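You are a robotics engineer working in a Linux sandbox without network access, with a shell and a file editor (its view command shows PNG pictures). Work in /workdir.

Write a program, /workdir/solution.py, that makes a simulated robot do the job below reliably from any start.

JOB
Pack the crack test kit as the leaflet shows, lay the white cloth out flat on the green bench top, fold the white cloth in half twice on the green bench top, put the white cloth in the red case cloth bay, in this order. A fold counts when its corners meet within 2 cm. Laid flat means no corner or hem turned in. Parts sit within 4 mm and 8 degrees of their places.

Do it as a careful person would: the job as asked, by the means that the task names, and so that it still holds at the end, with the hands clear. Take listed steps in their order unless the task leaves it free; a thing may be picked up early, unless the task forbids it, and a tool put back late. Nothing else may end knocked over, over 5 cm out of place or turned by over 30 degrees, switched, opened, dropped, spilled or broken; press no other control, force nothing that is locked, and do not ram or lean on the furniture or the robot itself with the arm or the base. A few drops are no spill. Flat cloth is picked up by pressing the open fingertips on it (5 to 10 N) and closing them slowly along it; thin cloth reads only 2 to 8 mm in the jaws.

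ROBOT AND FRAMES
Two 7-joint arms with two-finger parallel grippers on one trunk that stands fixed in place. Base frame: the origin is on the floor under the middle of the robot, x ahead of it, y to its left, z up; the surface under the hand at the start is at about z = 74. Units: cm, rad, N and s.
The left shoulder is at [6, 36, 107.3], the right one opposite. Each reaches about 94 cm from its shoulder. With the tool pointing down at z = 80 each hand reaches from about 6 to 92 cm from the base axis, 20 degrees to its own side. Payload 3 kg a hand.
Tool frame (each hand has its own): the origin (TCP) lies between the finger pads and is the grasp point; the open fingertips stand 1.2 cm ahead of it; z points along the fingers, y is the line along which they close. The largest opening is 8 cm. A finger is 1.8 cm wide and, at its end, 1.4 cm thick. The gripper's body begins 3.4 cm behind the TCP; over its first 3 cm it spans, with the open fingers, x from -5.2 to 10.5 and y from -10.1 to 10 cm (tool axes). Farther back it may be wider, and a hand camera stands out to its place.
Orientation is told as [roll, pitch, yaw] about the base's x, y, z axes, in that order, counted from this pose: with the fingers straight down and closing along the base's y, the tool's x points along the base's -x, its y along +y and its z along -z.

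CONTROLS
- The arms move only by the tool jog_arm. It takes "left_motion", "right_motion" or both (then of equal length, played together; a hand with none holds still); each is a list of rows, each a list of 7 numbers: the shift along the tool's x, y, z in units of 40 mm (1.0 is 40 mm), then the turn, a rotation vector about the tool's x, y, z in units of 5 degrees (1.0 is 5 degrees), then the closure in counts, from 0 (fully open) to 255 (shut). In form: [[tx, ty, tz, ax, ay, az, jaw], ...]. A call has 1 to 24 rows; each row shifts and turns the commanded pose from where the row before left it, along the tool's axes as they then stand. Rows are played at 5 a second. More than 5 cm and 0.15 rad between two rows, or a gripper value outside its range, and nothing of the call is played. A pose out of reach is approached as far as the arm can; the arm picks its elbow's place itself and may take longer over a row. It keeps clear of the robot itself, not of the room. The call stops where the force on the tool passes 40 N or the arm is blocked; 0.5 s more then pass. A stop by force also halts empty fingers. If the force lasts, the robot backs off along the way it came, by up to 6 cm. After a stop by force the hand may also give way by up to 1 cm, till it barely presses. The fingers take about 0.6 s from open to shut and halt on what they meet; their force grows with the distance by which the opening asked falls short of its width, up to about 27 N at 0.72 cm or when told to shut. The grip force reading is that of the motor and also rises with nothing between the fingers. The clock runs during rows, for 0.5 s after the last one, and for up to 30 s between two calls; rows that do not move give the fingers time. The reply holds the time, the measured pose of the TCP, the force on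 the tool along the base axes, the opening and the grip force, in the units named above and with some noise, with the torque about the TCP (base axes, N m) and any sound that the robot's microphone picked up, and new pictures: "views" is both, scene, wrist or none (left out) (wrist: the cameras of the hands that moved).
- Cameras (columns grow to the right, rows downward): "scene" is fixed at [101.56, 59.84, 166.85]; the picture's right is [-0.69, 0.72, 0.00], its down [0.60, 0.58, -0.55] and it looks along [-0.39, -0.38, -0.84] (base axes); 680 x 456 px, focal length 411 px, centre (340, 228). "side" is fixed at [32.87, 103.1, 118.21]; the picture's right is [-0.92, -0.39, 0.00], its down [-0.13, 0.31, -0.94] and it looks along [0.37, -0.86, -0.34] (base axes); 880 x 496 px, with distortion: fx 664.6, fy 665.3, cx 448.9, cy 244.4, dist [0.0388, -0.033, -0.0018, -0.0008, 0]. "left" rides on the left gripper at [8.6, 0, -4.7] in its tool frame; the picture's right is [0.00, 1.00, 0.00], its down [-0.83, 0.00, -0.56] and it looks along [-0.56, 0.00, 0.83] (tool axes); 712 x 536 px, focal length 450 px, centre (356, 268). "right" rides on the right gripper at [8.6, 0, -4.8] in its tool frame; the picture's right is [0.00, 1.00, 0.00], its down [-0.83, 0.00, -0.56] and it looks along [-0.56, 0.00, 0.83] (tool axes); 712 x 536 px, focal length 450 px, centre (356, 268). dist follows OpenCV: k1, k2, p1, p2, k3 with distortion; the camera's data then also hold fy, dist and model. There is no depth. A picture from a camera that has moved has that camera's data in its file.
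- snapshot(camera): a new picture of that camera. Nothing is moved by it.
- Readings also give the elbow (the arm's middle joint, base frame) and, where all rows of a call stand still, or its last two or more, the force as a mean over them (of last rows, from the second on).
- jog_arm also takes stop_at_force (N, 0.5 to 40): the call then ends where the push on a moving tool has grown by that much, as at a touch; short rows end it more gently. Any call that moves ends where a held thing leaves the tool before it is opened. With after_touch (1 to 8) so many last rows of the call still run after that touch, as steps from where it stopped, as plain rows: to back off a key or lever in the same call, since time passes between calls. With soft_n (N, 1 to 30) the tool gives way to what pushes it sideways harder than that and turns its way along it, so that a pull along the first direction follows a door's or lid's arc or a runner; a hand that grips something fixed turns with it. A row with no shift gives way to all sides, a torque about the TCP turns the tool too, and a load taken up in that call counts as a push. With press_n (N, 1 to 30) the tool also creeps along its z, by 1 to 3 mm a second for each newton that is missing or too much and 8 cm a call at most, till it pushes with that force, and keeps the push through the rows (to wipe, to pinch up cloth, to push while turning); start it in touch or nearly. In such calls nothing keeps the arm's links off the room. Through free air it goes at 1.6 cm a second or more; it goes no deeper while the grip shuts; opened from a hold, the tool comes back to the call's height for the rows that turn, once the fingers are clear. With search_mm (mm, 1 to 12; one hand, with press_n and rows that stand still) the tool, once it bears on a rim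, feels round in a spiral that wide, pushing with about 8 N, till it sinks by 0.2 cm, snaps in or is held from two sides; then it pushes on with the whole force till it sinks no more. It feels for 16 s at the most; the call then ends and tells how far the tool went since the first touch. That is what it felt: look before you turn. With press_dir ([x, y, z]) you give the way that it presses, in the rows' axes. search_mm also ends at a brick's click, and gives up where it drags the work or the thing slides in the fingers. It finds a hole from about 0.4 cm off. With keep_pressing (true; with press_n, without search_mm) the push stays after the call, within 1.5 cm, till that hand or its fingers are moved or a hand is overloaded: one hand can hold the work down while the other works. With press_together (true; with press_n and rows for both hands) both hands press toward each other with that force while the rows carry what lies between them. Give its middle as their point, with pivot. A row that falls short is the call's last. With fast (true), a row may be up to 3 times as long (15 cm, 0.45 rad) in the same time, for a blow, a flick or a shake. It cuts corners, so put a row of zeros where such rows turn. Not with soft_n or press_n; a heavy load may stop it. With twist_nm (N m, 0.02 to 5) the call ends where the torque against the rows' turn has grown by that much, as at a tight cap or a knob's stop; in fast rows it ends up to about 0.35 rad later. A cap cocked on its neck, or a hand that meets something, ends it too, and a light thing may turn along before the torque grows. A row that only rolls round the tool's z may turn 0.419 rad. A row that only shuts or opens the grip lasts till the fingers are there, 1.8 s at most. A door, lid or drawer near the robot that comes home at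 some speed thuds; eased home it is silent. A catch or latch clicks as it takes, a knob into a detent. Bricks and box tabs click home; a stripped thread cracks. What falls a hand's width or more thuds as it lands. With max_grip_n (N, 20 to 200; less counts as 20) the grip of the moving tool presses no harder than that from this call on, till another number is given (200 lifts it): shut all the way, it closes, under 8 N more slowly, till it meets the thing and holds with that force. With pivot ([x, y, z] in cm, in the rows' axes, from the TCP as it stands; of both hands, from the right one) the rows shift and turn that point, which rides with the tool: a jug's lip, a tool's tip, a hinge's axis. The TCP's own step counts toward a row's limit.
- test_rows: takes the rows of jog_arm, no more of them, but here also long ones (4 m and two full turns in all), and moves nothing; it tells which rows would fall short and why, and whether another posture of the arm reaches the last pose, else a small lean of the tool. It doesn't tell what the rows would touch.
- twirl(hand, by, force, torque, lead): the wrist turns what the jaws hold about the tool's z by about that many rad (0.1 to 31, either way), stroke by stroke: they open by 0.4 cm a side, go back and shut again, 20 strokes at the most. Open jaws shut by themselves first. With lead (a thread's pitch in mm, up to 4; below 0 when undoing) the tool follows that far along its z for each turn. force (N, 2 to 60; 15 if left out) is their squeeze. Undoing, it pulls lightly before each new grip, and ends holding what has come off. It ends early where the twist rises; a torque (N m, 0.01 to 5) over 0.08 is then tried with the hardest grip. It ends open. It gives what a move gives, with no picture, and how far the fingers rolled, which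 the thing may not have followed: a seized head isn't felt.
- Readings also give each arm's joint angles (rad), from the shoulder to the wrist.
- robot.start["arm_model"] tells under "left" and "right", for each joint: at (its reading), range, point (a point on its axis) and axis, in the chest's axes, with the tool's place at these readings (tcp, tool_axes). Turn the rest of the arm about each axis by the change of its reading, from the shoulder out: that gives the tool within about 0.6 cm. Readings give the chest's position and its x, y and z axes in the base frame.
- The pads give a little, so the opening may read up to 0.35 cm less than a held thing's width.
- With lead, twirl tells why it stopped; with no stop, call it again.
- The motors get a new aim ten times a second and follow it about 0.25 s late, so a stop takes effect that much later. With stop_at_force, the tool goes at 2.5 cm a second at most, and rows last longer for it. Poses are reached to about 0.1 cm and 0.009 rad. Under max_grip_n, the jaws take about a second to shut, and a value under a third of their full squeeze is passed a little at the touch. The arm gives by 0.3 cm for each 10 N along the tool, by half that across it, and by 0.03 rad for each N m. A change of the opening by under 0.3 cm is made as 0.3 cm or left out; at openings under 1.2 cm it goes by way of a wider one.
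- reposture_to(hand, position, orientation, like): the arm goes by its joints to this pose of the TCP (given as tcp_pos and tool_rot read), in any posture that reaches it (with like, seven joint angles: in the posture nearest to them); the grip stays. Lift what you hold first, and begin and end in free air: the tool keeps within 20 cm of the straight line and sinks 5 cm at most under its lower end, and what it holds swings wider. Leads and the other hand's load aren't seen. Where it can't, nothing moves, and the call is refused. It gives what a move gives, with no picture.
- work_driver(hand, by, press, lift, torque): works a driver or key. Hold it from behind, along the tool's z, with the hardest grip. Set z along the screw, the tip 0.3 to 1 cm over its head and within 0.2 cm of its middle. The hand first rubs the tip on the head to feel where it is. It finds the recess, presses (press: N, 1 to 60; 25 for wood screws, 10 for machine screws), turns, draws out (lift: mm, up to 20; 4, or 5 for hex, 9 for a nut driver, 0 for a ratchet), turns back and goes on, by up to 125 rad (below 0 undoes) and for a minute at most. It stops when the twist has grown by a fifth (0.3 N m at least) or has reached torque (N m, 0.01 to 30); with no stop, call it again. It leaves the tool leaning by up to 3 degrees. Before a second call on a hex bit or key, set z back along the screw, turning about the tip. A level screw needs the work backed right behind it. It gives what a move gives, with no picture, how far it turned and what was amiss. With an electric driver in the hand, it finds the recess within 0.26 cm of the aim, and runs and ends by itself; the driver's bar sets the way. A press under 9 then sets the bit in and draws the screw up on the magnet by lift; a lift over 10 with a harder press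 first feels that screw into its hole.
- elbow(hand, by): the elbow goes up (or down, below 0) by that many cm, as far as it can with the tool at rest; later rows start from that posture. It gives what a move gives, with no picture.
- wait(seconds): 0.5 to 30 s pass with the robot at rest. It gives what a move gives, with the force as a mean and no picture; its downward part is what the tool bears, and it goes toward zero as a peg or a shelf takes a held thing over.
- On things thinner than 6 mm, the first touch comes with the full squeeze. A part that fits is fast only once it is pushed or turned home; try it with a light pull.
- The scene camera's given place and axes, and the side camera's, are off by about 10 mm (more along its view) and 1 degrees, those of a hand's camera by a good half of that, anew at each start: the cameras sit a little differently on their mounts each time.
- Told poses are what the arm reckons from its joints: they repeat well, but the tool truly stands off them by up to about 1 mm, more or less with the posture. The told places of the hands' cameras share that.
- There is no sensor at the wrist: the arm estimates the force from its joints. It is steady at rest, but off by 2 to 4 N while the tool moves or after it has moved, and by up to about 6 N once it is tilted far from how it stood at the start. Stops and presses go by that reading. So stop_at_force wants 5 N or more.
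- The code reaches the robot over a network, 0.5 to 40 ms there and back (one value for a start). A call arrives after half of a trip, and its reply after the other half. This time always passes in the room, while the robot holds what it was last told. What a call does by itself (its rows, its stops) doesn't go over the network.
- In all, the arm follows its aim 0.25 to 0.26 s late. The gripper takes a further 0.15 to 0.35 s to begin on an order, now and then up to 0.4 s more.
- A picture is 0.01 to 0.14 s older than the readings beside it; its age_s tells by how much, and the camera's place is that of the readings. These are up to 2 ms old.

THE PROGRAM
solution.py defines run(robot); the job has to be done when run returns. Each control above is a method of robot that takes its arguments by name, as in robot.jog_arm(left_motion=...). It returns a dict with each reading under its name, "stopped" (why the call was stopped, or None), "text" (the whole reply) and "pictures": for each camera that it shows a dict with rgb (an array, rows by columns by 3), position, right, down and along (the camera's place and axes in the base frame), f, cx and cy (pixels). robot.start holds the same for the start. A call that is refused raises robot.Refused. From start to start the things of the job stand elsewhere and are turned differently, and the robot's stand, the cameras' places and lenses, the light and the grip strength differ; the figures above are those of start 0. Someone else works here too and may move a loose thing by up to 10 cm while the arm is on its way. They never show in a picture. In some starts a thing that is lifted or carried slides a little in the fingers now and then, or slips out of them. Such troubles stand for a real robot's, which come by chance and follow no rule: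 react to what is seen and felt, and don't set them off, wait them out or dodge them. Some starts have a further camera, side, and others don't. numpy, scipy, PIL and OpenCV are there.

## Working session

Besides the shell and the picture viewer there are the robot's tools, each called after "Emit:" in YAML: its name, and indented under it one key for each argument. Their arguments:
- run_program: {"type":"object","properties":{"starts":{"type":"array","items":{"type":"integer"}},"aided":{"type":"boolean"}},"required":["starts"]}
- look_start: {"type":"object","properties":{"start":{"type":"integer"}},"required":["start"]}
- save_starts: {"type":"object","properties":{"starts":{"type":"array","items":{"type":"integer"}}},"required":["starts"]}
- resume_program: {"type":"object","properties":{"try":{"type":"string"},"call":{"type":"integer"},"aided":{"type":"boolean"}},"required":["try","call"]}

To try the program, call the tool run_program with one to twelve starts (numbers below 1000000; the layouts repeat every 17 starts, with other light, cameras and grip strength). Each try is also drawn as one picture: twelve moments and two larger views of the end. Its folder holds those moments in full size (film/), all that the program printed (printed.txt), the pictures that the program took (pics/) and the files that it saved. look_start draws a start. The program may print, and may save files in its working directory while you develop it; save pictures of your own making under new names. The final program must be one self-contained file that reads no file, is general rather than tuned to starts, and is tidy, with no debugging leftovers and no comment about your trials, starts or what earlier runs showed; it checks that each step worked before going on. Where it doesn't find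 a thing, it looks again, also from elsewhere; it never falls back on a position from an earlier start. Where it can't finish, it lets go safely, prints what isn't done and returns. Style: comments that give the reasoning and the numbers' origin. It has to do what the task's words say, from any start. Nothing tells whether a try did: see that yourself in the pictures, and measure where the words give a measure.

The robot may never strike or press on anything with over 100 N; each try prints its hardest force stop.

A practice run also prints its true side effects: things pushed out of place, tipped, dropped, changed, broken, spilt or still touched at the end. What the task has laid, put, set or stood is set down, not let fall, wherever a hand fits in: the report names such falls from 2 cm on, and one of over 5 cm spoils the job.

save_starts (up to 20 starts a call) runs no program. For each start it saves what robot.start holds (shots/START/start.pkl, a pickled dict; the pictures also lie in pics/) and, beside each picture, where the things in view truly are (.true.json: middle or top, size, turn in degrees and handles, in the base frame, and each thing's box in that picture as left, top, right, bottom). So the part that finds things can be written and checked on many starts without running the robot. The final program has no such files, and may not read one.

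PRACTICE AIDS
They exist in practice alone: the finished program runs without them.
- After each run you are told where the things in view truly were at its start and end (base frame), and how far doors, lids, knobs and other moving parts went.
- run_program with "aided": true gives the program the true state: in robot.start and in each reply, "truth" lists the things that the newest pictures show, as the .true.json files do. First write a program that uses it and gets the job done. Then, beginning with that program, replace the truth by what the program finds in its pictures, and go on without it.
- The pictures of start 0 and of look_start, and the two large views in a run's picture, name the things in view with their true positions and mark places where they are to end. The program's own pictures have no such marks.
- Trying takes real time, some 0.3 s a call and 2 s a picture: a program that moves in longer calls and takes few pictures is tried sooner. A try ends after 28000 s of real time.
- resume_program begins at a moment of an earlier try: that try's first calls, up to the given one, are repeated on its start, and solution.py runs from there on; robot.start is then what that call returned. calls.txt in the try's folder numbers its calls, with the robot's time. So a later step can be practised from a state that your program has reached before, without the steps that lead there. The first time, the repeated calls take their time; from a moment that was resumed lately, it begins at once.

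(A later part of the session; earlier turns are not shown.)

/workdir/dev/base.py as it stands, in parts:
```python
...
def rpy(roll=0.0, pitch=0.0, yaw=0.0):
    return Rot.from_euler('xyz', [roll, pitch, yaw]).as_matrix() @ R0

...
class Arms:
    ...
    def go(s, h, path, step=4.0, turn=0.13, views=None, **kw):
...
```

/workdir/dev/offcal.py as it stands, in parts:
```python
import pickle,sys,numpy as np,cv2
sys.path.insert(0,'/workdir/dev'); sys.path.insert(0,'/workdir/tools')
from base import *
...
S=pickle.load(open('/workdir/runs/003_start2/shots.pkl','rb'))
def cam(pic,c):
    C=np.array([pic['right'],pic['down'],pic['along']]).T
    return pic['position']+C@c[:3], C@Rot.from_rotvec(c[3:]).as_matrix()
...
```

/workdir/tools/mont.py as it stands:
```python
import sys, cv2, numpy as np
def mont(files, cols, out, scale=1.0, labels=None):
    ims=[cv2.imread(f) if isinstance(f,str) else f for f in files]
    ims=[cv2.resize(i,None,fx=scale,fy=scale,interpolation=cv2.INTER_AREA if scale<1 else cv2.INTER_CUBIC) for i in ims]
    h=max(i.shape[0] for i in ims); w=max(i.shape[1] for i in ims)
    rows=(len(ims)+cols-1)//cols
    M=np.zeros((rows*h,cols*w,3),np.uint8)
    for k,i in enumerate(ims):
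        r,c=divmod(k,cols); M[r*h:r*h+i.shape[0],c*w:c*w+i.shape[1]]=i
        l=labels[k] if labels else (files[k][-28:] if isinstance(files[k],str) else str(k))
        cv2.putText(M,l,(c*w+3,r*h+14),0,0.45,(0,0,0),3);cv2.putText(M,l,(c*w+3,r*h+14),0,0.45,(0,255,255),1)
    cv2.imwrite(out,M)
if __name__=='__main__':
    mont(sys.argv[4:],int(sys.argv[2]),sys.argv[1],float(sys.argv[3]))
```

View /workdir/view/a.png

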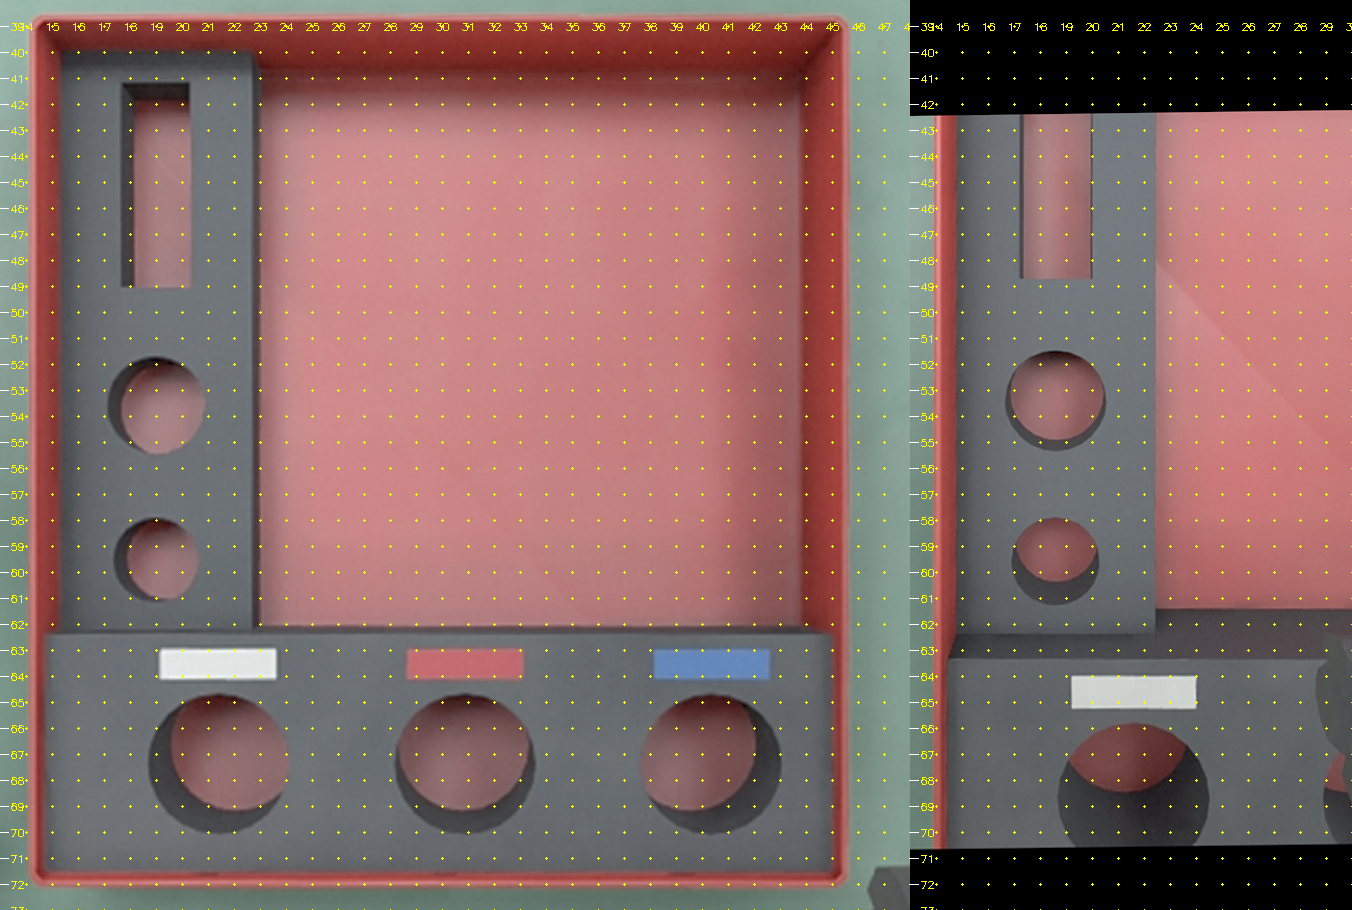

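```bash
cd /workdir; cat > dev/geom.py <<'E'
import sys; sys.path.insert(0,'/workdir/dev')
from offcal import *
from scipy.ndimage import map_coordinates
from mont import mont
def proj(pic,c,P):
    o,C=cam(pic,c); Q=(P-o)@C
    return pic['f']*Q[:,:2]/Q[:,2:]+[pic['cx']-.5,pic['cy']-.5]
def snap(pic,uv,n,reach):
    im=pic.setdefault('f32',cv2.GaussianBlur(pic['rgb'].astype('f4'),(0,0),0.7))
    s=np.arange(-reach-1,reach+1.01,0.25)
    X=(uv[:,None]+n[:,None]*s[None,:,None]).astype('f4')
    p=cv2.remap(im,X[...,0],X[...,1],cv2.INTER_CUBIC)
    g=np.linalg.norm(p[:,4:]-p[:,:-4],axis=2); s=s[2:-2]
    k=g[:,1:-1].argmax(1)+1; i=np.arange(len(k))
    a,b,c=g[i,k-1],g[i,k],g[i,k+1]
    d=s[k]+0.25*0.5*(a-c)/np.minimum(a-2*b+c,-1e-6)
    ok=(b>6)&(b>=a)&(b>=c)&(uv[:,0]>6)&(uv[:,0]<705)&(uv[:,1]>6)&(uv[:,1]<529)&~((uv[:,1]>395)&((uv[:,0]<185)|(uv[:,0]>515)))
    return uv+n*d[:,None],ok
def circ(x,y,z,r,n=60):
    a=np.arange(n)*2*np.pi/n
    return np.c_[x+r*np.cos(a),y+r*np.sin(a),z+0*a],np.c_[-np.sin(a),np.cos(a),0*a]
def rect(x,y,z,a,b,m=0.2):
    P=[];T=[]
    for s in(-1,1):
        for t in np.linspace(-1,1,14): 
            P.append((x+s*a,y+t*(b-m),z));T.append((0,1,0)); P.append((x+t*(a-m),y+s*b,z));T.append((1,0,0))
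    return np.array(P),np.array(T,float)
def model(g):
    px,py,dy,r,z,tx,ta,tb,z2,x1,y1,r1,x2,r2,x3,a3,b3=g
    L=[circ(px,py+k*dy,z,r) for k in(-1,0,1)]+[rect(tx,py+k*dy,z,ta,tb) for k in(-1,0,1)]+[circ(x1,y1,z2,r1),circ(x2,y1,z2,r2),rect(x3,y1,z2,a3,b3)]
    return np.vstack([l[0] for l in L]),np.vstack([l[1] for l in L])
if __name__=='__main__':
    V=[S[i][3] for i in range(8)]
    x=np.r_[np.load('dev/cal2_left.npy'),67.35,30.9,9.5,2.7,78,63.5,.6,2.25,76.4,59.55,18.6,1.68,53.4,1.92,44.6,4.1,1.4]
    for reach in(3,2,1.5,1.5):
        P,T=model(x[6:]); O=[]
        for v in V:
            uv=proj(v,x[:6],P); t=proj(v,x[:6],P+.01*T)-uv; n=np.c_[-t[:,1],t[:,0]]/np.linalg.norm(t,axis=1)[:,None]
            q,ok=snap(v,uv,n,reach); O.append((q,n,ok))
        def res(x):
            P,_=model(x[6:]); return np.concatenate([((proj(v,x[:6],P)-q)*n).sum(1)[ok] for v,(q,n,ok) in zip(V,O)])
        x=least_squares(res,x,loss='cauchy',f_scale=0.5).x
        r=res(x); print(len(r),np.median(abs(r)),x[:3],np.degrees(x[3:6]))
    print(dict(zip('px,py,dy,r,z,tx,ta,tb,z2,x1,y1,r1,x2,r2,x3,a3,b3'.split(','),np.round(x[6:],3).tolist())))
    P,_=model(x[6:])
    for v,(q,n,ok) in zip(V,O):
        r=((proj(v,x[:6],P)-q)*n).sum(1)[ok]; s=np.linalg.lstsq(n[ok],np.clip(r,-1.5,1.5),rcond=None)[0]; print(ok.sum(),s)
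E
python3 dev/geom.py
python3 - <<'E'
import sys; sys.path.insert(0,'/workdir/dev')
from offcal import *
def side(pic,c,x,y,k=60,w=4,z0=73,z1=80):
    o,C=cam(pic,c); d=np.array([x,y])-o[:2]; d/=np.linalg.norm(d); e=np.array([-d[1],d[0]])
    Z,U=np.meshgrid(np.arange(z1,z0,-1/k),np.arange(-w,w,1/k),indexing='ij')
    P=(np.stack([x+U*e[0],y+U*e[1],Z],-1)-o)@C
    im=cv2.remap(pic['rgb'],(pic['f']*P[...,0]/P[...,2]+pic['cx']-.5).astype('f4'),(pic['f']*P[...,1]/P[...,2]+pic['cy']-.5).astype('f4'),cv2.INTER_CUBIC)
    im=np.ascontiguousarray((255*(im[...,::-1]/255.)**.6).astype('u1'))
    for z in range(z0,z1+1):
        cv2.putText(im,str(z),(2,int((z1-z)*k)+4),0,.4,(0,255,255))
        for u in range(-w,w+1): cv2.circle(im,(int((u+w)*k),int((z1-z)*k)),1,(0,255,255),-1)
    print('elev',np.degrees(np.arctan2(o[2]-(z0+z1)/2,np.linalg.norm(np.array([x,y])-o[:2]))))
    return im
cl,cr=np.load('dev/cal2_left.npy'),np.load('dev/cal2_right.npy')
from mont import mont
mont([side(S[17][3],cr,55.2,-7.4),side(S[18][3],cr,42.8,-10.8),side(S[10][3],cl,71.4,9.2,50,4,72,87),side(S[16][3],cr,44.2,.7,40,5,72,92)],4,'view/a.png')
E
```

```text
3811 0.17453244899337628 [ 0.16781408  0.25205315 -0.08973585] [-0.35310424  0.01804859 -0.5642486 ]
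3824 0.17066447440800842 [ 0.16806942  0.25411726 -0.0879295 ] [-0.35014515  0.01766214 -0.56525198]
3819 0.1709790996111644 [ 0.16769359  0.25487323 -0.08682496] [-0.34917     0.01814991 -0.56536073]
3820 0.17220885024296914 [ 0.1679803   0.25397548 -0.08620834] [-0.34984649  0.01769217 -0.56473515]
{'px': 67.367, 'py': 30.883, 'dy': 9.501, 'r': 2.705, 'z': 78.011, 'tx': 63.527, 'ta': 0.573, 'tb': 2.223, 'z2': 76.38, 'x1': 59.569, 'y1': 18.542, 'r1': 1.689, 'x2': 53.372, 'r2': 1.939, 'x3': 44.572, 'a3': 4.097, 'b3': 1.399}
519 [0.11639912 0.03300766]
519 [0.10773319 0.14253144]
522 [-0.33034971  0.01488099]
522 [ 0.22770685 -0.05700864]
500 [-0.164676    0.00599723]
522 [-0.14582498 -0.15043297]
249 [-0.12771836  0.20684125]
467 [ 0.16427143 -0.10450774]
elev 26.28671248651059
elev 24.93996952205925
elev 40.26821581089943
elev 57.0838222529776
```

View /workdir/view/a.png

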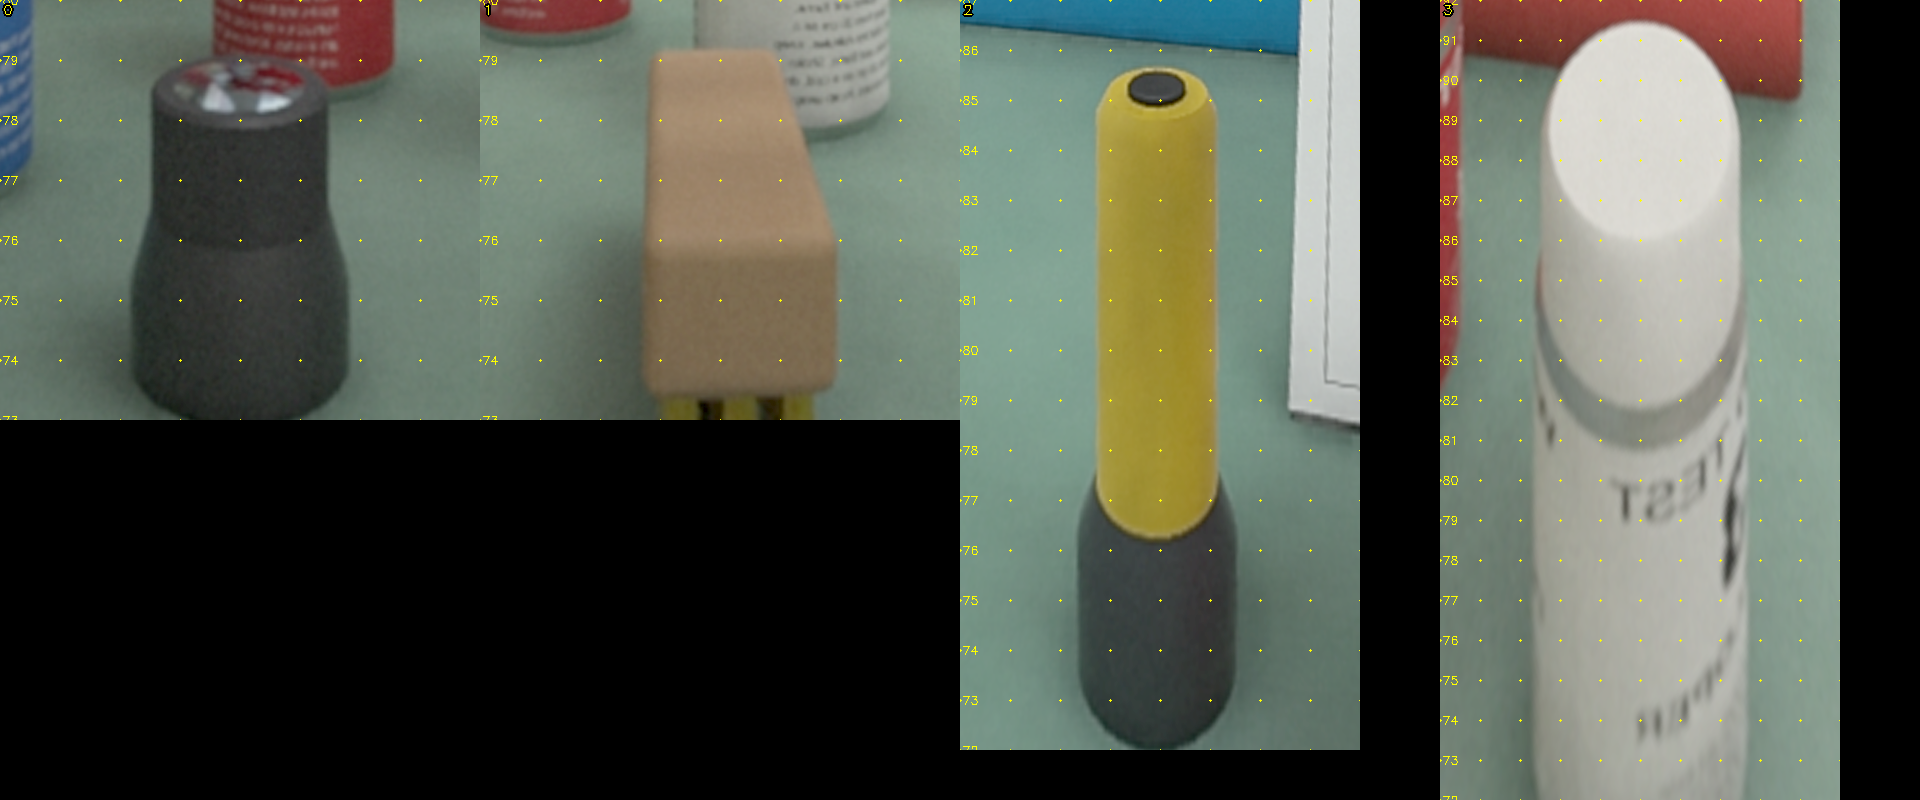

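```bash
cd /workdir; cat dev/base.py > solution.py; cat >> solution.py <<'E'
import pickle
def run(robot):
    A = Arms(robot); S=[]
    def pr(tag,h='left'):
        l=A.last; print(tag,l['t'],l[h+'_tcp_pos'],l[h+'_tool_rot'],l[h+'_wrist_force'],l[h+'_width'],l['stopped'])
    A.go('left',[([55,15,105],rpy(),100)])
    R=rpy(0,-0.97,math.pi/2)
    A.go('right',[([45,-28,108],None),([55,-14,103],R,0)],views='wrist'); l=A.last; S.append((l['left_tcp_pos'],l['left_tool_rot'],l['left_width'],l['pictures']['right'])); pr('r','right')
    A.go('left',[([55,15,105],rpy(0,0,-math.pi/2),100)]); l=A.last; S.append((l['left_tcp_pos'],l['left_tool_rot'],l['left_width'],robot.snapshot(camera='right')['pictures']['right']))
    A.go('left',[([55,15,105],rpy(0,0,-math.pi),100)],turn=0.13) if False else None
    A.go('left',[([55,15,105],rpy(0,0,0),100),([55,15,105],rpy(0,0,math.pi/2),100)]); l=A.last; S.append((l['left_tcp_pos'],l['left_tool_rot'],l['left_width'],robot.snapshot(camera='right')['pictures']['right']))
    A.go('right',[([45,-40,105],rpy())])
    A.go('left',[([51,34,90],rpy(),100)]); pr('at')
    for i in range(3): A.last=robot.jog_arm(left_motion=[[0,0,0,0,0,0,100]]*2); pr('zero')
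    for i in range(10): A.last=robot.jog_arm(left_motion=[[0,0.0075,0,0,0,0,100]]); pr('y+.03')
    for i in range(6): A.last=robot.jog_arm(left_motion=[[0,-0.025,0,0,0,0,100]]); pr('y-.1')
    for i in range(6): A.last=robot.jog_arm(left_motion=[[0.025,0,0,0,0,0,100]]); pr('x-.1')
    for i in range(6): A.last=robot.jog_arm(left_motion=[[0,0,0,0.05,0,0,100]]); pr('ax .0044')
    A.go('left',[([51,34,78],rpy(),100)]); pr('at')
    A.go('left',[([51,34,74],rpy(),100)],step=0.25,stop_at_force=6); pr('touch'); print(A.last['text'])
    for i in range(2): A.last=robot.jog_arm(left_motion=[[0,0,0,0,0,0,100]]*3); pr('zero')
    A.last=robot.jog_arm(left_motion=[[0,0,0,0,0,0,100]]*5,press_n=8); pr('press'); print(A.last['text'])
    for i in range(2): A.last=robot.jog_arm(left_motion=[[0,0,0,0,0,0,100]]*3); pr('zero')
    A.last=robot.jog_arm(left_motion=[[0,0,-0.5,0,0,0,100]]); pr('up2')
    A.last=robot.jog_arm(left_motion=[[0,0,-1,0,0,0,255]]*2); pr('shut');print(A.last['left_grip_force'])
    A.last=robot.wait(seconds=1); pr('shut');print(A.last['left_grip_force'])
    pickle.dump(S,open('shots.pkl','wb'))
E
```

```text
(no output)
```

Emit:
run_program:
  starts: [2]

```text
start 2: the program ran to its end; ended at 58 s after 50 calls; force stops 0; side effects: none; picture: runs/004_start2/film.png
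truly, at the start (base frame, cm): blue cleaner can middle [62.7, -0.9, 81.5], turned 39.0 degrees; red dye can middle [53.6, 5.8, 81.5], turned -50.0 degrees; white developer can middle [44.2, 0.7, 81.5], turned -156.0 degrees; inspection torch middle [71.4, 9.2, 79.6], turned 99.0 degrees; stand magnifier middle [55.2, -7.4, 76.3], turned -77.0 degrees; brass block brush middle [42.8, -10.8, 76.0], turned -20.0 degrees; white cloth middle [60.1, -25.0, 74.6], its own corners [[48.9, -22.8, 74.2], [40.4, -38.3, 74.1], [73.2, -30.1, 74.1], [80.2, -10.2, 74.1]], 54% lying open; green bench top top [65.5, 0.0, 74.0], turned -90.0 degrees; red case cloth bay top [50.9, 33.8, 74.4], turned -90.0 degrees; red case middle [55.5, 30.0, 76.4], turned -90.0 degrees; test kit leaflet middle [86.1, 32.7, 87.3], turned -89.0 degrees
truly, at the end (base frame, cm): blue cleaner can middle [62.7, -0.9, 81.5], turned 39.0 degrees; red dye can middle [53.6, 5.8, 81.5], turned -50.0 degrees; white developer can middle [44.2, 0.7, 81.5], turned -156.0 degrees; inspection torch middle [71.4, 9.2, 79.6], turned 99.0 degrees; stand magnifier middle [55.2, -7.4, 76.3], turned -77.0 degrees; brass block brush middle [42.8, -10.8, 76.0], turned -20.0 degrees; white cloth middle [60.1, -25.0, 74.6], its own corners [[48.9, -22.8, 74.2], [40.4, -38.3, 74.1], [73.2, -30.1, 74.1], [80.2, -10.2, 74.1]], 54% lying open; green bench top top [65.5, 0.0, 74.0], turned -90.0 degrees; red case cloth bay top [50.9, 33.9, 74.4], turned -90.0 degrees; red case middle [55.5, 30.0, 76.4], turned -90.0 degrees; test kit leaflet middle [86.1, 32.7, 87.3], turned -89.0 degrees
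uch as was asked; the commanded pose now lies on the row's line, as far along as the tool got
t: 48.0
left_tcp_pos: [50.98, 33.96, 75.6]
left_tool_rot: [-0.003, 0.002, 0.0]
left_wrist_force: [-1.0, -0.4, 1.6]
left_moment: [0.11, 0.06, 0.25]
left_width: 4.9
left_grip_force: 0.3
left_joint angles: [0.052, 0.436, -0.003, 2.513, 0.024, 0.194, 0.026]
left_elbow: [26.79, 34.91, 132.42]
right_tcp_pos: [45.05, -39.99, 105.06]
right_tool_rot: [0.003, 0.002, 0.0]
right_wrist_force: [-1.0, -2.0, 0.9]
right_moment: [0.12, -0.04, -0.19]
right_width: 8.0
right_grip_force: 0.2
right_joint angles: [-0.042, -0.452, -0.058, 2.587, -0.026, 1.009, -0.08]
right_elbow: [-0.39, -36.21, 139.29]
left joints allow a turn about the tool's z of: [4.538, -2.793]
chest position: [0.01, -0.01, 107.3]
chest axes: [[1.0, 0.0, 0.0], [0.0, 1.0, 0.0], [0.0, 0.0, 1.0]]
stopped in row 12 (left hand): the force on the tool changed by as much as was asked; the commanded pose now lies on the row's line, as far along as the tool got
zero 49.1 [50.98, 33.96, 75.6] [-0.003, 0.002, 0.002] [-1.0, -0.3, 0.9] 4.9 None
zero 50.3 [50.98, 33.96, 75.6] [-0.003, 0.002, 0.002] [-0.9, -0.4, 0.8] 4.9 None
press 51.8 [50.99, 33.96, 75.59] [0.0, 0.002, 0.002] [-3.1, -0.9, 8.0] 4.88 None
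t: 51.8
left_tcp_pos: [50.99, 33.96, 75.59]
left_tool_rot: [0.0, 0.002, 0.002]
left_wrist_force: [-3.1, -0.9, 8.0]
left_mean force: [-2.87, -0.8, 7.26]
left_moment: [0.19, 0.11, 0.28]
left_width: 4.88
left_grip_force: 0.0
left_joint angles: [0.058, 0.438, -0.009, 2.513, 0.021, 0.194, 0.031]
left_elbow: [26.81, 34.87, 132.42]
right_tcp_pos: [45.03, -40.0, 105.06]
right_tool_rot: [0.003, 0.002, 0.0]
right_wrist_force: [-0.9, -1.9, 0.8]
right_mean force: [-0.98, -1.98, 0.77]
right_moment: [0.11, -0.03, -0.19]
right_width: 8.0
right_grip_force: 0.1
right_joint angles: [-0.042, -0.452, -0.058, 2.587, -0.026, 1.009, -0.08]
right_elbow: [-0.39, -36.21, 139.29]
left joints allow a turn about the tool's z of: [4.538, -2.793]
chest position: [-0.01, -0.02, 107.3]
chest axes: [[1.0, 0.0, 0.0002], [0.0, 1.0, 0.0001], [-0.0002, -0.0001, 1.0]]
zero 52.9 [50.99, 33.96, 75.59] [0.0, 0.002, 0.002] [-3.1, -0.9, 8.1] 4.88 None
zero 54.0 [50.99, 33.96, 75.59] [0.0, 0.002, 0.002] [-3.1, -1.0, 8.0] 4.88 None
up2 54.7 [50.87, 33.96, 77.23] [0.0, 0.002, 0.003] [1.0, 0.1, 0.1] 4.9 None
shut 56.2 [50.93, 33.93, 85.25] [-0.005, 0.002, 0.002] [0.3, -0.9, 1.3] 0.0 None
15.5
shut 57.7 [50.93, 33.93, 85.24] [-0.005, 0.002, 0.002] [0.3, -0.8, 1.4] 0.0 None
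15.6
```

```bash
cd /workdir; head -37 runs/004_start2/printed.txt | cut -c1-120; python3 - <<'E'
import sys; sys.path.insert(0,'/workdir/dev')
from offcal import *
from mont import mont
H=pickle.load(open('runs/004_start2/shots.pkl','rb')); cr=np.load('dev/cal2_right.npy')
ims=[]
for (p,r,w,pic),ax in zip(H,(0,1,1)):
    R=rpy(*r); k=24
    Z,U=np.meshgrid(np.arange(-24,3,1/k),np.arange(-13,13,1/k),indexing='ij')
    o,C=cam(pic,cr); P=(np.array(p)+U[...,None]*R[:,ax]+Z[...,None]*R[:,2]-o)@C
    im=cv2.remap(pic['rgb'],(pic['f']*P[...,0]/P[...,2]+pic['cx']-.5).astype('f4'),(pic['f']*P[...,1]/P[...,2]+pic['cy']-.5).astype('f4'),cv2.INTER_CUBIC)
    im=np.ascontiguousarray(im[...,::-1])
    for z in range(-24,3):
        cv2.putText(im,str(z),(2,int((z+24)*k)+4),0,.35,(0,0,255))
        for u in range(-13,13): cv2.circle(im,(int((u+13)*k),int((z+24)*k)),1,(0,0,255),-1)
    for u in range(-12,13): cv2.putText(im,str(u),(int((u+13)*k)-6,640),0,.35,(0,0,255))
    ims.append(im); print(w,R.T@(o-p))
mont(ims,3,'view/a.png')
E
```

```text
r 5.5 [55.03, -14.02, 103.01] [-0.002, -0.97, 1.571] [0.5, -1.3, 0.0] 8.0 None
at 21.5 [51.03, 33.97, 89.92] [-0.002, -0.007, -0.003] [0.3, -0.3, 2.1] 4.9 None
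zero 22.4 [51.06, 33.95, 89.95] [0.0, -0.007, 0.002] [0.5, -0.2, 2.0] 4.9 None
zero 23.3 [51.05, 33.95, 89.94] [0.0, -0.007, 0.002] [0.4, -0.2, 2.1] 4.9 None
zero 24.2 [51.06, 33.95, 89.94] [0.0, -0.007, 0.002] [0.4, -0.2, 2.0] 4.9 None
y+.03 24.9 [51.06, 33.95, 89.94] [0.0, -0.007, 0.002] [0.4, -0.2, 2.0] 4.9 None
y+.03 25.6 [51.06, 33.95, 89.94] [0.0, -0.007, 0.002] [0.4, -0.2, 2.0] 4.9 None
y+.03 26.3 [51.06, 34.12, 89.94] [0.0, -0.007, 0.002] [0.1, -0.6, 1.9] 4.9 None
y+.03 27.0 [51.06, 34.11, 89.94] [0.0, -0.007, 0.002] [0.1, -0.6, 1.9] 4.9 None
y+.03 27.7 [51.06, 34.11, 89.94] [0.0, -0.007, 0.002] [0.1, -0.6, 1.9] 4.9 None
y+.03 28.4 [51.06, 34.11, 89.94] [0.0, -0.007, 0.002] [0.1, -0.6, 1.9] 4.9 None
y+.03 29.1 [51.06, 34.11, 89.94] [0.0, -0.007, 0.002] [0.1, -0.7, 1.9] 4.9 None
y+.03 29.9 [51.06, 34.27, 89.92] [0.0, -0.007, 0.002] [0.3, -0.7, 1.5] 4.9 None
y+.03 30.6 [51.06, 34.26, 89.92] [0.0, -0.007, 0.002] [0.4, -0.8, 1.6] 4.9 None
y+.03 31.3 [51.06, 34.26, 89.92] [0.0, -0.007, 0.002] [0.4, -0.7, 1.6] 4.9 None
y-.1 32.0 [51.06, 34.26, 89.92] [0.0, -0.007, 0.002] [0.3, -0.7, 1.5] 4.9 None
y-.1 32.7 [51.06, 34.11, 89.94] [0.0, -0.007, 0.002] [0.1, -0.2, 1.9] 4.9 None
y-.1 33.4 [51.03, 33.96, 89.92] [0.0, -0.007, 0.002] [0.3, -0.2, 2.0] 4.9 None
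y-.1 34.1 [51.04, 33.86, 89.93] [0.0, -0.007, 0.0] [0.2, 0.1, 2.0] 4.9 None
y-.1 34.8 [51.04, 33.75, 89.92] [0.0, -0.007, 0.002] [-0.2, -0.1, 1.8] 4.9 None
y-.1 35.5 [51.13, 33.67, 89.93] [0.0, -0.007, 0.002] [0.0, -0.6, 1.8] 4.9 None
x-.1 36.2 [50.96, 33.67, 89.92] [0.0, -0.007, 0.002] [-0.4, -0.3, 1.8] 4.9 None
x-.1 37.0 [50.82, 33.69, 89.93] [0.0, -0.007, 0.002] [-0.1, -0.2, 1.8] 4.9 None
x-.1 37.7 [50.8, 33.69, 89.93] [0.0, -0.007, 0.002] [-0.2, 0.0, 1.9] 4.9 None
x-.1 38.4 [50.65, 33.7, 89.94] [0.0, -0.007, 0.002] [-0.3, 0.1, 2.2] 4.9 None
x-.1 39.1 [50.52, 33.7, 89.92] [0.0, -0.007, 0.0] [0.1, 0.1, 2.3] 4.9 None
x-.1 39.8 [50.46, 33.63, 89.93] [0.0, -0.007, 0.002] [0.2, 0.1, 2.1] 4.9 None
ax .0044 40.5 [50.46, 33.63, 89.93] [0.0, -0.007, 0.002] [0.1, 0.0, 2.1] 4.9 None
ax .0044 41.2 [50.46, 33.62, 89.94] [-0.011, -0.009, 0.002] [0.4, 0.4, 1.5] 4.9 None
ax .0044 41.9 [50.45, 33.63, 89.94] [-0.011, -0.009, 0.002] [0.2, 0.5, 1.5] 4.9 None
ax .0044 42.6 [50.46, 33.63, 89.94] [-0.016, -0.002, 0.0] [-0.1, 0.4, 1.6] 4.9 None
ax .0044 43.3 [50.46, 33.64, 89.94] [-0.023, -0.009, 0.002] [0.2, -0.1, 1.7] 4.9 None
ax .0044 44.0 [50.45, 33.64, 89.94] [-0.023, -0.009, 0.0] [0.1, 0.0, 1.8] 4.9 None
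at 45.2 [50.96, 33.99, 77.96] [-0.005, 0.004, 0.0] [0.7, -1.7, 1.1] 4.9 None
stopped stopped in row 12 (left hand): the force on the tool changed by as much as was asked; the commanded pose now lie
touch 48.0 [50.98, 33.96, 75.6] [-0.003, 0.002, 0.0] [-1.0, -0.4, 1.6] 4.9 stopped in row 12 (left hand): the force on t
t: 48.0
4.9 [  0.0796398  -38.03283128   6.66318815]
4.9 [-38.03511004  -0.38107054   6.57583761]
4.9 [38.03240818  0.2507999   6.68470385]
```

View /workdir/view/a.png

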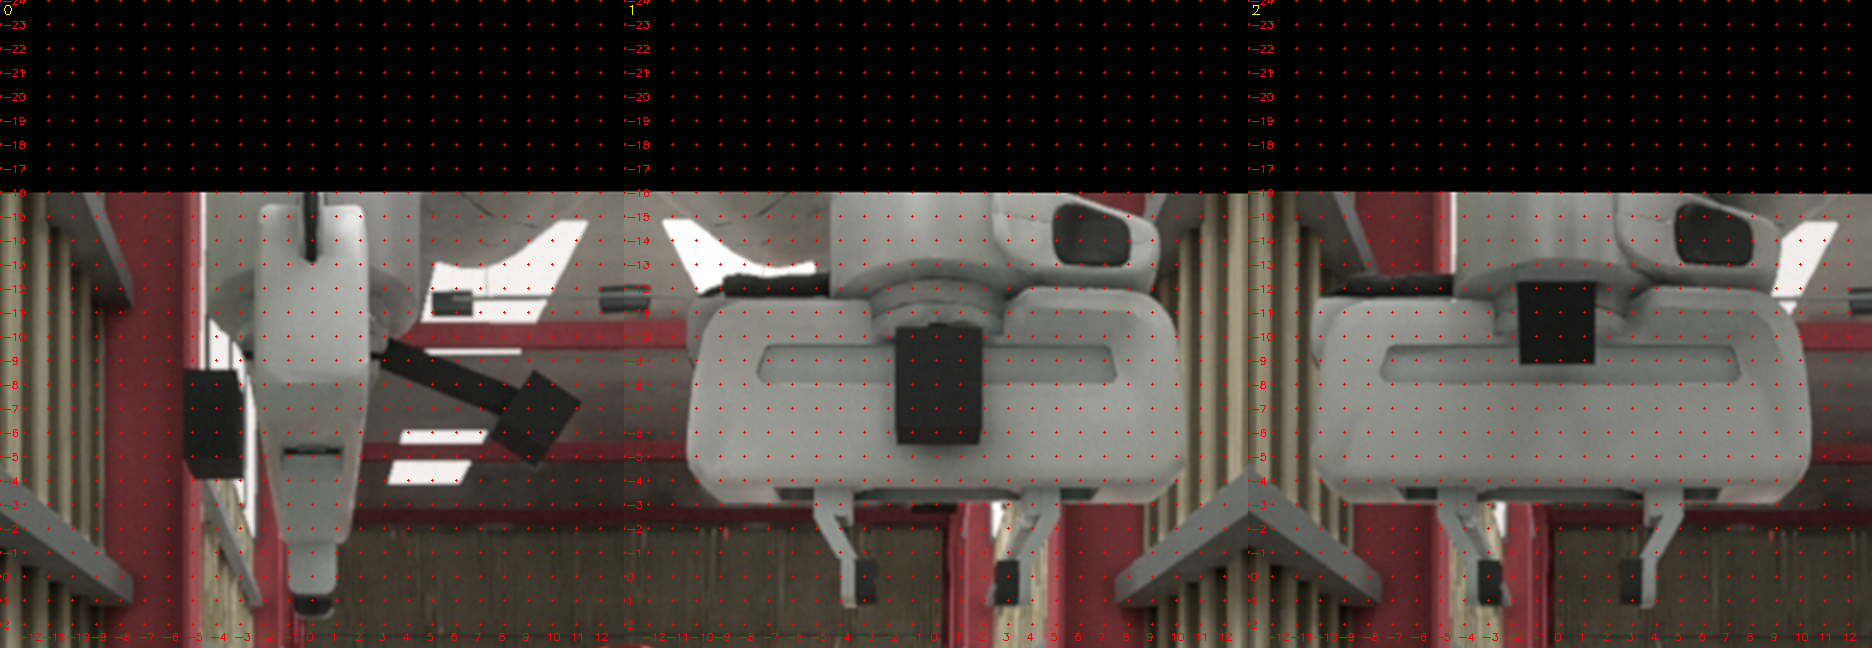

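```bash
cd /workdir
cat > dev/m1_motion.py <<'E'
import math
from dataclasses import dataclass, replace

import cv2
import numpy as np
from scipy import ndimage
from scipy.optimize import least_squares
from scipy.spatial.transform import Rotation

BENCH_Z = 74.0
HANDS = ("left", "right")
SHOULDER = {"left": np.array([6.0, 36.0, 107.3]), "right": np.array([6.0, -36.0, 107.3])}
TOOL_DOWN = np.diag([-1.0, 1.0, -1.0])
UP = np.array([0.0, 0.0, 1.0])
FINGERTIP = 1.2


class Unfinished(Exception):
    """A step cannot be completed."""


def unit(v):
    v = np.asarray(v, float)
    return v / np.maximum(np.linalg.norm(v, axis=-1, keepdims=True), 1e-9)


def heading(angle):
    return np.array([math.cos(angle), math.sin(angle)])


def wrap(angle, period=2 * math.pi):
    return (angle + period / 2) % period - period / 2


def at(xy, z):
    return np.array([xy[0], xy[1], z], float)


def turn_z(angle):
    c, s = math.cos(angle), math.sin(angle)
    return np.array([[c, -s, 0.0], [s, c, 0.0], [0.0, 0.0, 1.0]])


@dataclass(frozen=True)
class Pose:
    """A tool pose: place of the TCP, heading, forward tilt of the fingers, sideways roll, opening."""
    p: np.ndarray
    yaw: float = 0.0
    tilt: float = 0.0
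    roll: float = 0.0
    gap: float = 8.0

    @property
    def axes(self):
        return Rotation.from_euler("xyz", [self.roll, -self.tilt, self.yaw]).as_matrix() @ TOOL_DOWN

    def but(self, **changes):
        return replace(self, **changes)

    def moved(self, by):
        return replace(self, p=self.p + by)

    def at_height(self, z):
        return replace(self, p=at(self.p, z))

    def toward(self, other, share):
        return Pose(*(a + (b - a) * share for a, b in zip(
            (self.p, self.yaw, self.tilt, self.roll, self.gap),
            (other.p, other.yaw, other.tilt, other.roll, other.gap))))


class Arms:
    def __init__(self, robot):
        self.robot = robot
        self.reply = robot.start
        self.aim = {}
        for hand in HANDS:
            self.aim[hand] = Pose(np.zeros(3))
            gap = 0.0 if self.reply[hand + "_grip_force"] > 5 else min(8.0, self.width(hand) + 0.02)
            self.aim[hand] = self.measured(hand).but(gap=gap)

    def width(self, hand):
        return self.reply[hand + "_width"]

    def force(self, hand):
        return np.array(self.reply.get(hand + "_mean force", self.reply[hand + "_wrist_force"]), float)

    def measured(self, hand):
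        roll, pitch, yaw = self.reply[hand + "_tool_rot"]
        aim = self.aim[hand]
        return Pose(np.array(self.reply[hand + "_tcp_pos"], float), aim.yaw + wrap(yaw - aim.yaw), -pitch, roll, aim.gap)

    def _steps(self, paths, step, turn):
        now = {hand: self.aim[hand] for hand in paths}
        steps = []
        for goals in zip(*paths.values()):
            goals = dict(zip(paths, goals))
            count = 1
            for hand, goal in goals.items():
                a = now[hand]
                angle = math.hypot(abs(goal.yaw - a.yaw) + abs(goal.roll - a.roll), goal.tilt - a.tilt)
                count = max(count, math.ceil(np.linalg.norm(goal.p - a.p) / step - 1e-6), math.ceil(angle / turn))
            steps += [{hand: now[hand].toward(goals[hand], i / count) for hand in goals} for i in range(1, count + 1)]
            now = goals
        return steps

    def _rows(self, hand, steps):
        rows, before = [], self.aim[hand]
        for poses in steps:
            pose, axes = poses[hand], before.axes
            turn = Rotation.from_matrix(axes.T @ pose.axes).as_rotvec(degrees=True)
            closure = min(255.0, max(0.0, 255 * (1 - pose.gap / 8)))
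            rows.append([float(v) for v in (*(axes.T @ (pose.p - before.p) / 4), *(turn / 5), closure)])
            before = pose
        return rows

    def play(self, paths, step=4.0, turn=0.13, **options):
        """Moves the hands through their lists of poses, in step. Returns why it stopped, or None."""
        steps = self._steps(paths, step, turn)
        for first in range(0, len(steps), 24):
            chunk = steps[first:first + 24]
            lines = {hand: [self.aim[hand]] + [poses[hand] for poses in chunk] for hand in paths}
            self.reply = self.robot.jog_arm(**{hand + "_motion": self._rows(hand, chunk) for hand in paths}, **options)
            stopped = self.reply["stopped"]
            for hand, line in lines.items():
                self.aim[hand] = line[-1]
                now = self.measured(hand)
                if stopped:
                    fine = [a.toward(b, s) for a, b in zip(line, line[1:]) for s in np.linspace(0, 1, 11)]
                    self.aim[hand] = min(fine, key=lambda q: np.linalg.norm(q.p - now.p) + 5 * abs(q.yaw - now.yaw) + 5 * abs(q.tilt - now.tilt))
                if np.linalg.norm(self.aim[hand].p - now.p) > 0.6 or "press_n" in options or "soft_n" in options:
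                    self.aim[hand] = self.aim[hand].but(p=now.p)
            if stopped:
                return stopped
        return None

    def move(self, hand, *poses, **options):
        return self.play({hand: list(poses)}, **options)

    def set_gap(self, hand, gap, **options):
        self.aim[hand] = self.aim[hand].but(gap=gap)
        return self.move(hand, self.aim[hand], **options)
E
cat > dev/t_pack.py <<'E'

def pr(A, tag, h='left'):
    l = A.reply; print(tag, l['t'], l[h+'_tcp_pos'], l[h+'_tool_rot'], l[h+'_wrist_force'], l[h+'_moment'], l[h+'_width'], l[h+'_grip_force'], (l['stopped'] or '')[:90], l.get('sound',''))

def run(robot):
    A = Arms(robot); h = 'left'
    T = {t['name']: t for t in robot.start['truth']}
    c = np.array(T['red case']['centre'][:2])
    A.move('right', Pose(np.array([45., -45, 108])))
    jobs = [('blue cleaner can', (11.85, 10.4), 15, 1.7, 5.0, 78, 0), ('red dye can', (11.85, .9), 15, 1.7, 5.0, 78, 0), ('white developer can', (11.85, -8.6), 15, 1.7, 5.0, 78, 0),
            ('inspection torch', (4.05, -11.45), 11.2, 1.5, 2.4, 76.4, .3), ('stand magnifier', (-2.15, -11.45), 4.6, .9, 2.9, 76.4, .3), ('brass block brush', (-10.95, -11.45), 4, .4, 2.6, 76.4, 0)]
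    for name, off, H, d, w, rim, tilt in jobs:
        xy = np.array(T[name]['centre'][:2]); yaw = -0.4
        if 'brush' in name: yaw = wrap(math.radians(T[name]['yaw'] + 90), math.pi)
        g = Pose(at(xy, 74 + H - d), yaw, tilt, gap=w + 1.6)
        A.move(h, A.aim[h].at_height(105), g.at_height(105), g.at_height(g.p[2] + 6), g.at_height(g.p[2] + 6)); robot.snapshot(camera=h)
        A.move(h, g, step=1.5); pr(A, 'at ' + name)
        A.set_gap(h, 0); pr(A, 'grip')
        m = A.measured(h); foot = m.axes.T @ (at(xy, 74) - m.p); foot[1] = (m.axes.T @ (-UP * (H - d)))[1]
        g = g.but(gap=0); q = g.but(p=at(c + off, rim + 0.3 + H - d), yaw=0)
        A.move(h, g.at_height(105), q.at_height(105), q.moved(UP * 3), step=3); A.move(h, q, step=1)
        for i in range(4):
            m = A.measured(h); e = c + off - (m.p + m.axes @ foot)[:2]; print('  err', e.round(3))
            if np.linalg.norm(e) < 0.06: break
            A.move(h, A.aim[h].moved(at(e * .7, 0)))
        robot.snapshot(camera=h); pr(A, 'hover')
        A.move(h, A.aim[h].at_height(74.4 + H - d - 0.3), step=0.25, stop_at_force=6); pr(A, 'down to %.2f' % (74.4 + H - d))
        if A.measured(h).p[2] > 74.4 + H - d + 0.5:
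            A.move(h, A.aim[h], A.aim[h], press_n=10, search_mm=4, press_dir=[float(v) for v in A.aim[h].axes.T @ -UP]); pr(A, 'search'); print(A.reply['text'][-400:])
        A.set_gap(h, w + 0.8); pr(A, 'open')
        A.move(h, A.aim[h].moved(UP * 6), step=2); robot.snapshot(camera=h)
    A.move(h, A.aim[h].at_height(105), Pose(np.array([45., 25, 108]))); robot.snapshot(camera=h)
E
cat dev/m1_motion.py dev/t_pack.py > solution.py
```

```text
(no output)
```

Emit:
run_program:
  starts: [2]
  aided: true

```text
start 2: the program ran to its end; ended at 133 s after 79 calls; force stops 0; side effects: none; picture: runs/005_start2/film.png
truly, at the start (base frame, cm): blue cleaner can middle [62.7, -0.9, 81.5], turned 39.0 degrees; red dye can middle [53.6, 5.8, 81.5], turned -50.0 degrees; white developer can middle [44.2, 0.7, 81.5], turned -156.0 degrees; inspection torch middle [71.4, 9.2, 79.6], turned 99.0 degrees; stand magnifier middle [55.2, -7.4, 76.3], turned -77.0 degrees; brass block brush middle [42.8, -10.8, 76.0], turned -20.0 degrees; white cloth middle [60.1, -25.0, 74.6], its own corners [[48.9, -22.8, 74.2], [40.4, -38.3, 74.1], [73.2, -30.1, 74.1], [80.2, -10.2, 74.1]], 54% lying open; green bench top top [65.5, 0.0, 74.0], turned -90.0 degrees; red case cloth bay top [50.9, 33.8, 74.4], turned -90.0 degrees; red case middle [55.5, 30.0, 76.4], turned -90.0 degrees; test kit leaflet middle [86.1, 32.7, 87.3], turned -89.0 degrees
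truly, at the end (base frame, cm): blue cleaner can middle [67.4, 40.4, 81.9], turned 62.0 degrees; red dye can middle [67.4, 30.9, 81.9], turned -28.0 degrees; white developer can middle [67.4, 21.4, 81.9], turned -134.0 degrees; inspection torch middle [59.6, 18.5, 80.0], turned 122.0 degrees; stand magnifier middle [53.3, 18.7, 76.7], turned -54.0 degrees; brass block brush middle [44.7, 18.7, 76.4], turned -90.0 degrees; white cloth middle [60.1, -25.0, 74.6], its own corners [[48.9, -22.8, 74.2], [40.4, -38.3, 74.1], [73.2, -30.1, 74.1], [80.2, -10.2, 74.1]], 54% lying open; green bench top top [65.5, 0.0, 74.0], turned -90.0 degrees; red case cloth bay top [50.9, 33.9, 74.4], turned -90.0 degrees; red case middle [55.5, 30.0, 76.4], turned -90.0 degrees
grip 67.0 [71.44, 9.24, 83.77] [-0.002, -0.299, -0.396] [-0.2, 0.0, 1.9] [-0.05, 0.1, 0.17] 2.36 19.7  
  err [0.071 0.031]
  err [-0.019 -0.058]
  err [-0.009 -0.048]
hover 74.1 [59.59, 18.58, 86.38] [0.0, -0.298, 0.002] [-0.5, -1.3, 0.5] [0.15, 0.02, 0.27] 2.36 20.1  
down to 84.10 77.0 [59.69, 18.51, 84.15] [0.002, -0.298, 0.0] [0.0, -1.6, 1.4] [0.15, 0.13, 0.34] 2.36 20.0 stopped in row 11 (left hand): the force on the tool changed by as much as was asked; the  
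open 78.7 [59.69, 18.52, 84.15] [0.0, -0.298, 0.0] [-0.1, -1.8, 1.7] [0.12, 0.14, 0.34] 3.25 0.0  
at stand magnifier 85.3 [55.28, -7.45, 77.75] [0.002, -0.297, -0.403] [-0.5, -0.3, 2.4] [0.14, 0.15, 0.15] 4.45 0.1  
grip 86.7 [55.27, -7.45, 77.75] [0.002, -0.297, -0.403] [-0.5, -0.4, 2.4] [0.14, 0.18, 0.13] 2.93 20.0  
  err [0.024 0.067]
  err [0.024 0.057]
  err [ 0.014 -0.003]
hover 95.7 [53.42, 18.56, 80.44] [0.0, -0.297, -0.002] [-0.3, -0.8, -0.1] [0.13, 0.11, 0.3] 2.93 20.1  
down to 78.10 98.5 [53.48, 18.61, 78.19] [0.0, -0.297, -0.002] [0.5, -0.9, 2.4] [0.06, 0.17, 0.31] 2.93 19.5 stopped in row 11 (left hand): the force on the tool changed by as much as was asked; the  
open 99.6 [53.47, 18.61, 78.18] [0.0, -0.297, -0.002] [0.2, -0.9, 2.0] [0.07, 0.19, 0.3] 3.72 0.1  
at brass block brush 107.7 [42.85, -10.86, 77.52] [0.0, 0.0, 1.222] [0.0, 0.0, 1.8] [0.09, 0.07, 0.3] 4.03 0.1  
grip 108.8 [42.87, -10.83, 77.57] [0.0, 0.0, 1.222] [0.2, 0.2, 3.2] [-0.01, -0.03, 0.16] 2.56 19.8  
  err [-0.02  0.03]
hover 116.6 [44.58, 18.52, 80.26] [0.0, 0.004, 0.0] [-0.9, -0.5, 1.3] [0.02, 0.03, 0.27] 2.55 19.4  
down to 78.00 118.5 [44.61, 18.49, 79.15] [-0.003, 0.0, 0.002] [-0.1, 0.8, 2.1] [-0.09, 0.09, 0.15] 2.55 19.8 stopped in row 7 (left hand): the force on the tool changed by as much as was asked; the c 
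search 128.0 [44.65, 18.74, 78.89] [-0.007, -0.005, -0.003] [-0.4, 0.4, 2.1] [0.0, 0.19, 0.04] 2.55 19.9 stopped in row 2 (left hand): it sank and bears again, or is held from two sides; the comm 
0.171]
right_elbow: [-0.8, -36.49, 139.2]
left joints allow a turn about the tool's z of: [4.887, -2.443]
the left tool went since the first touch: [0.03, 0.27, -0.22]
chest position: [0.01, -0.03, 107.3]
chest axes: [[1.0, 0.0, 0.0], [0.0, 1.0, 0.0002], [0.0, -0.0002, 1.0]]
stopped in row 2 (left hand): it sank and bears again, or is held from two sides; the commanded pose is now the measured one
open 129.4 [44.65, 18.75, 78.89] [-0.007, -0.005, -0.002] [0.4, 0.7, 1.5] [-0.03, 0.18, 0.03] 3.34 0.1
```

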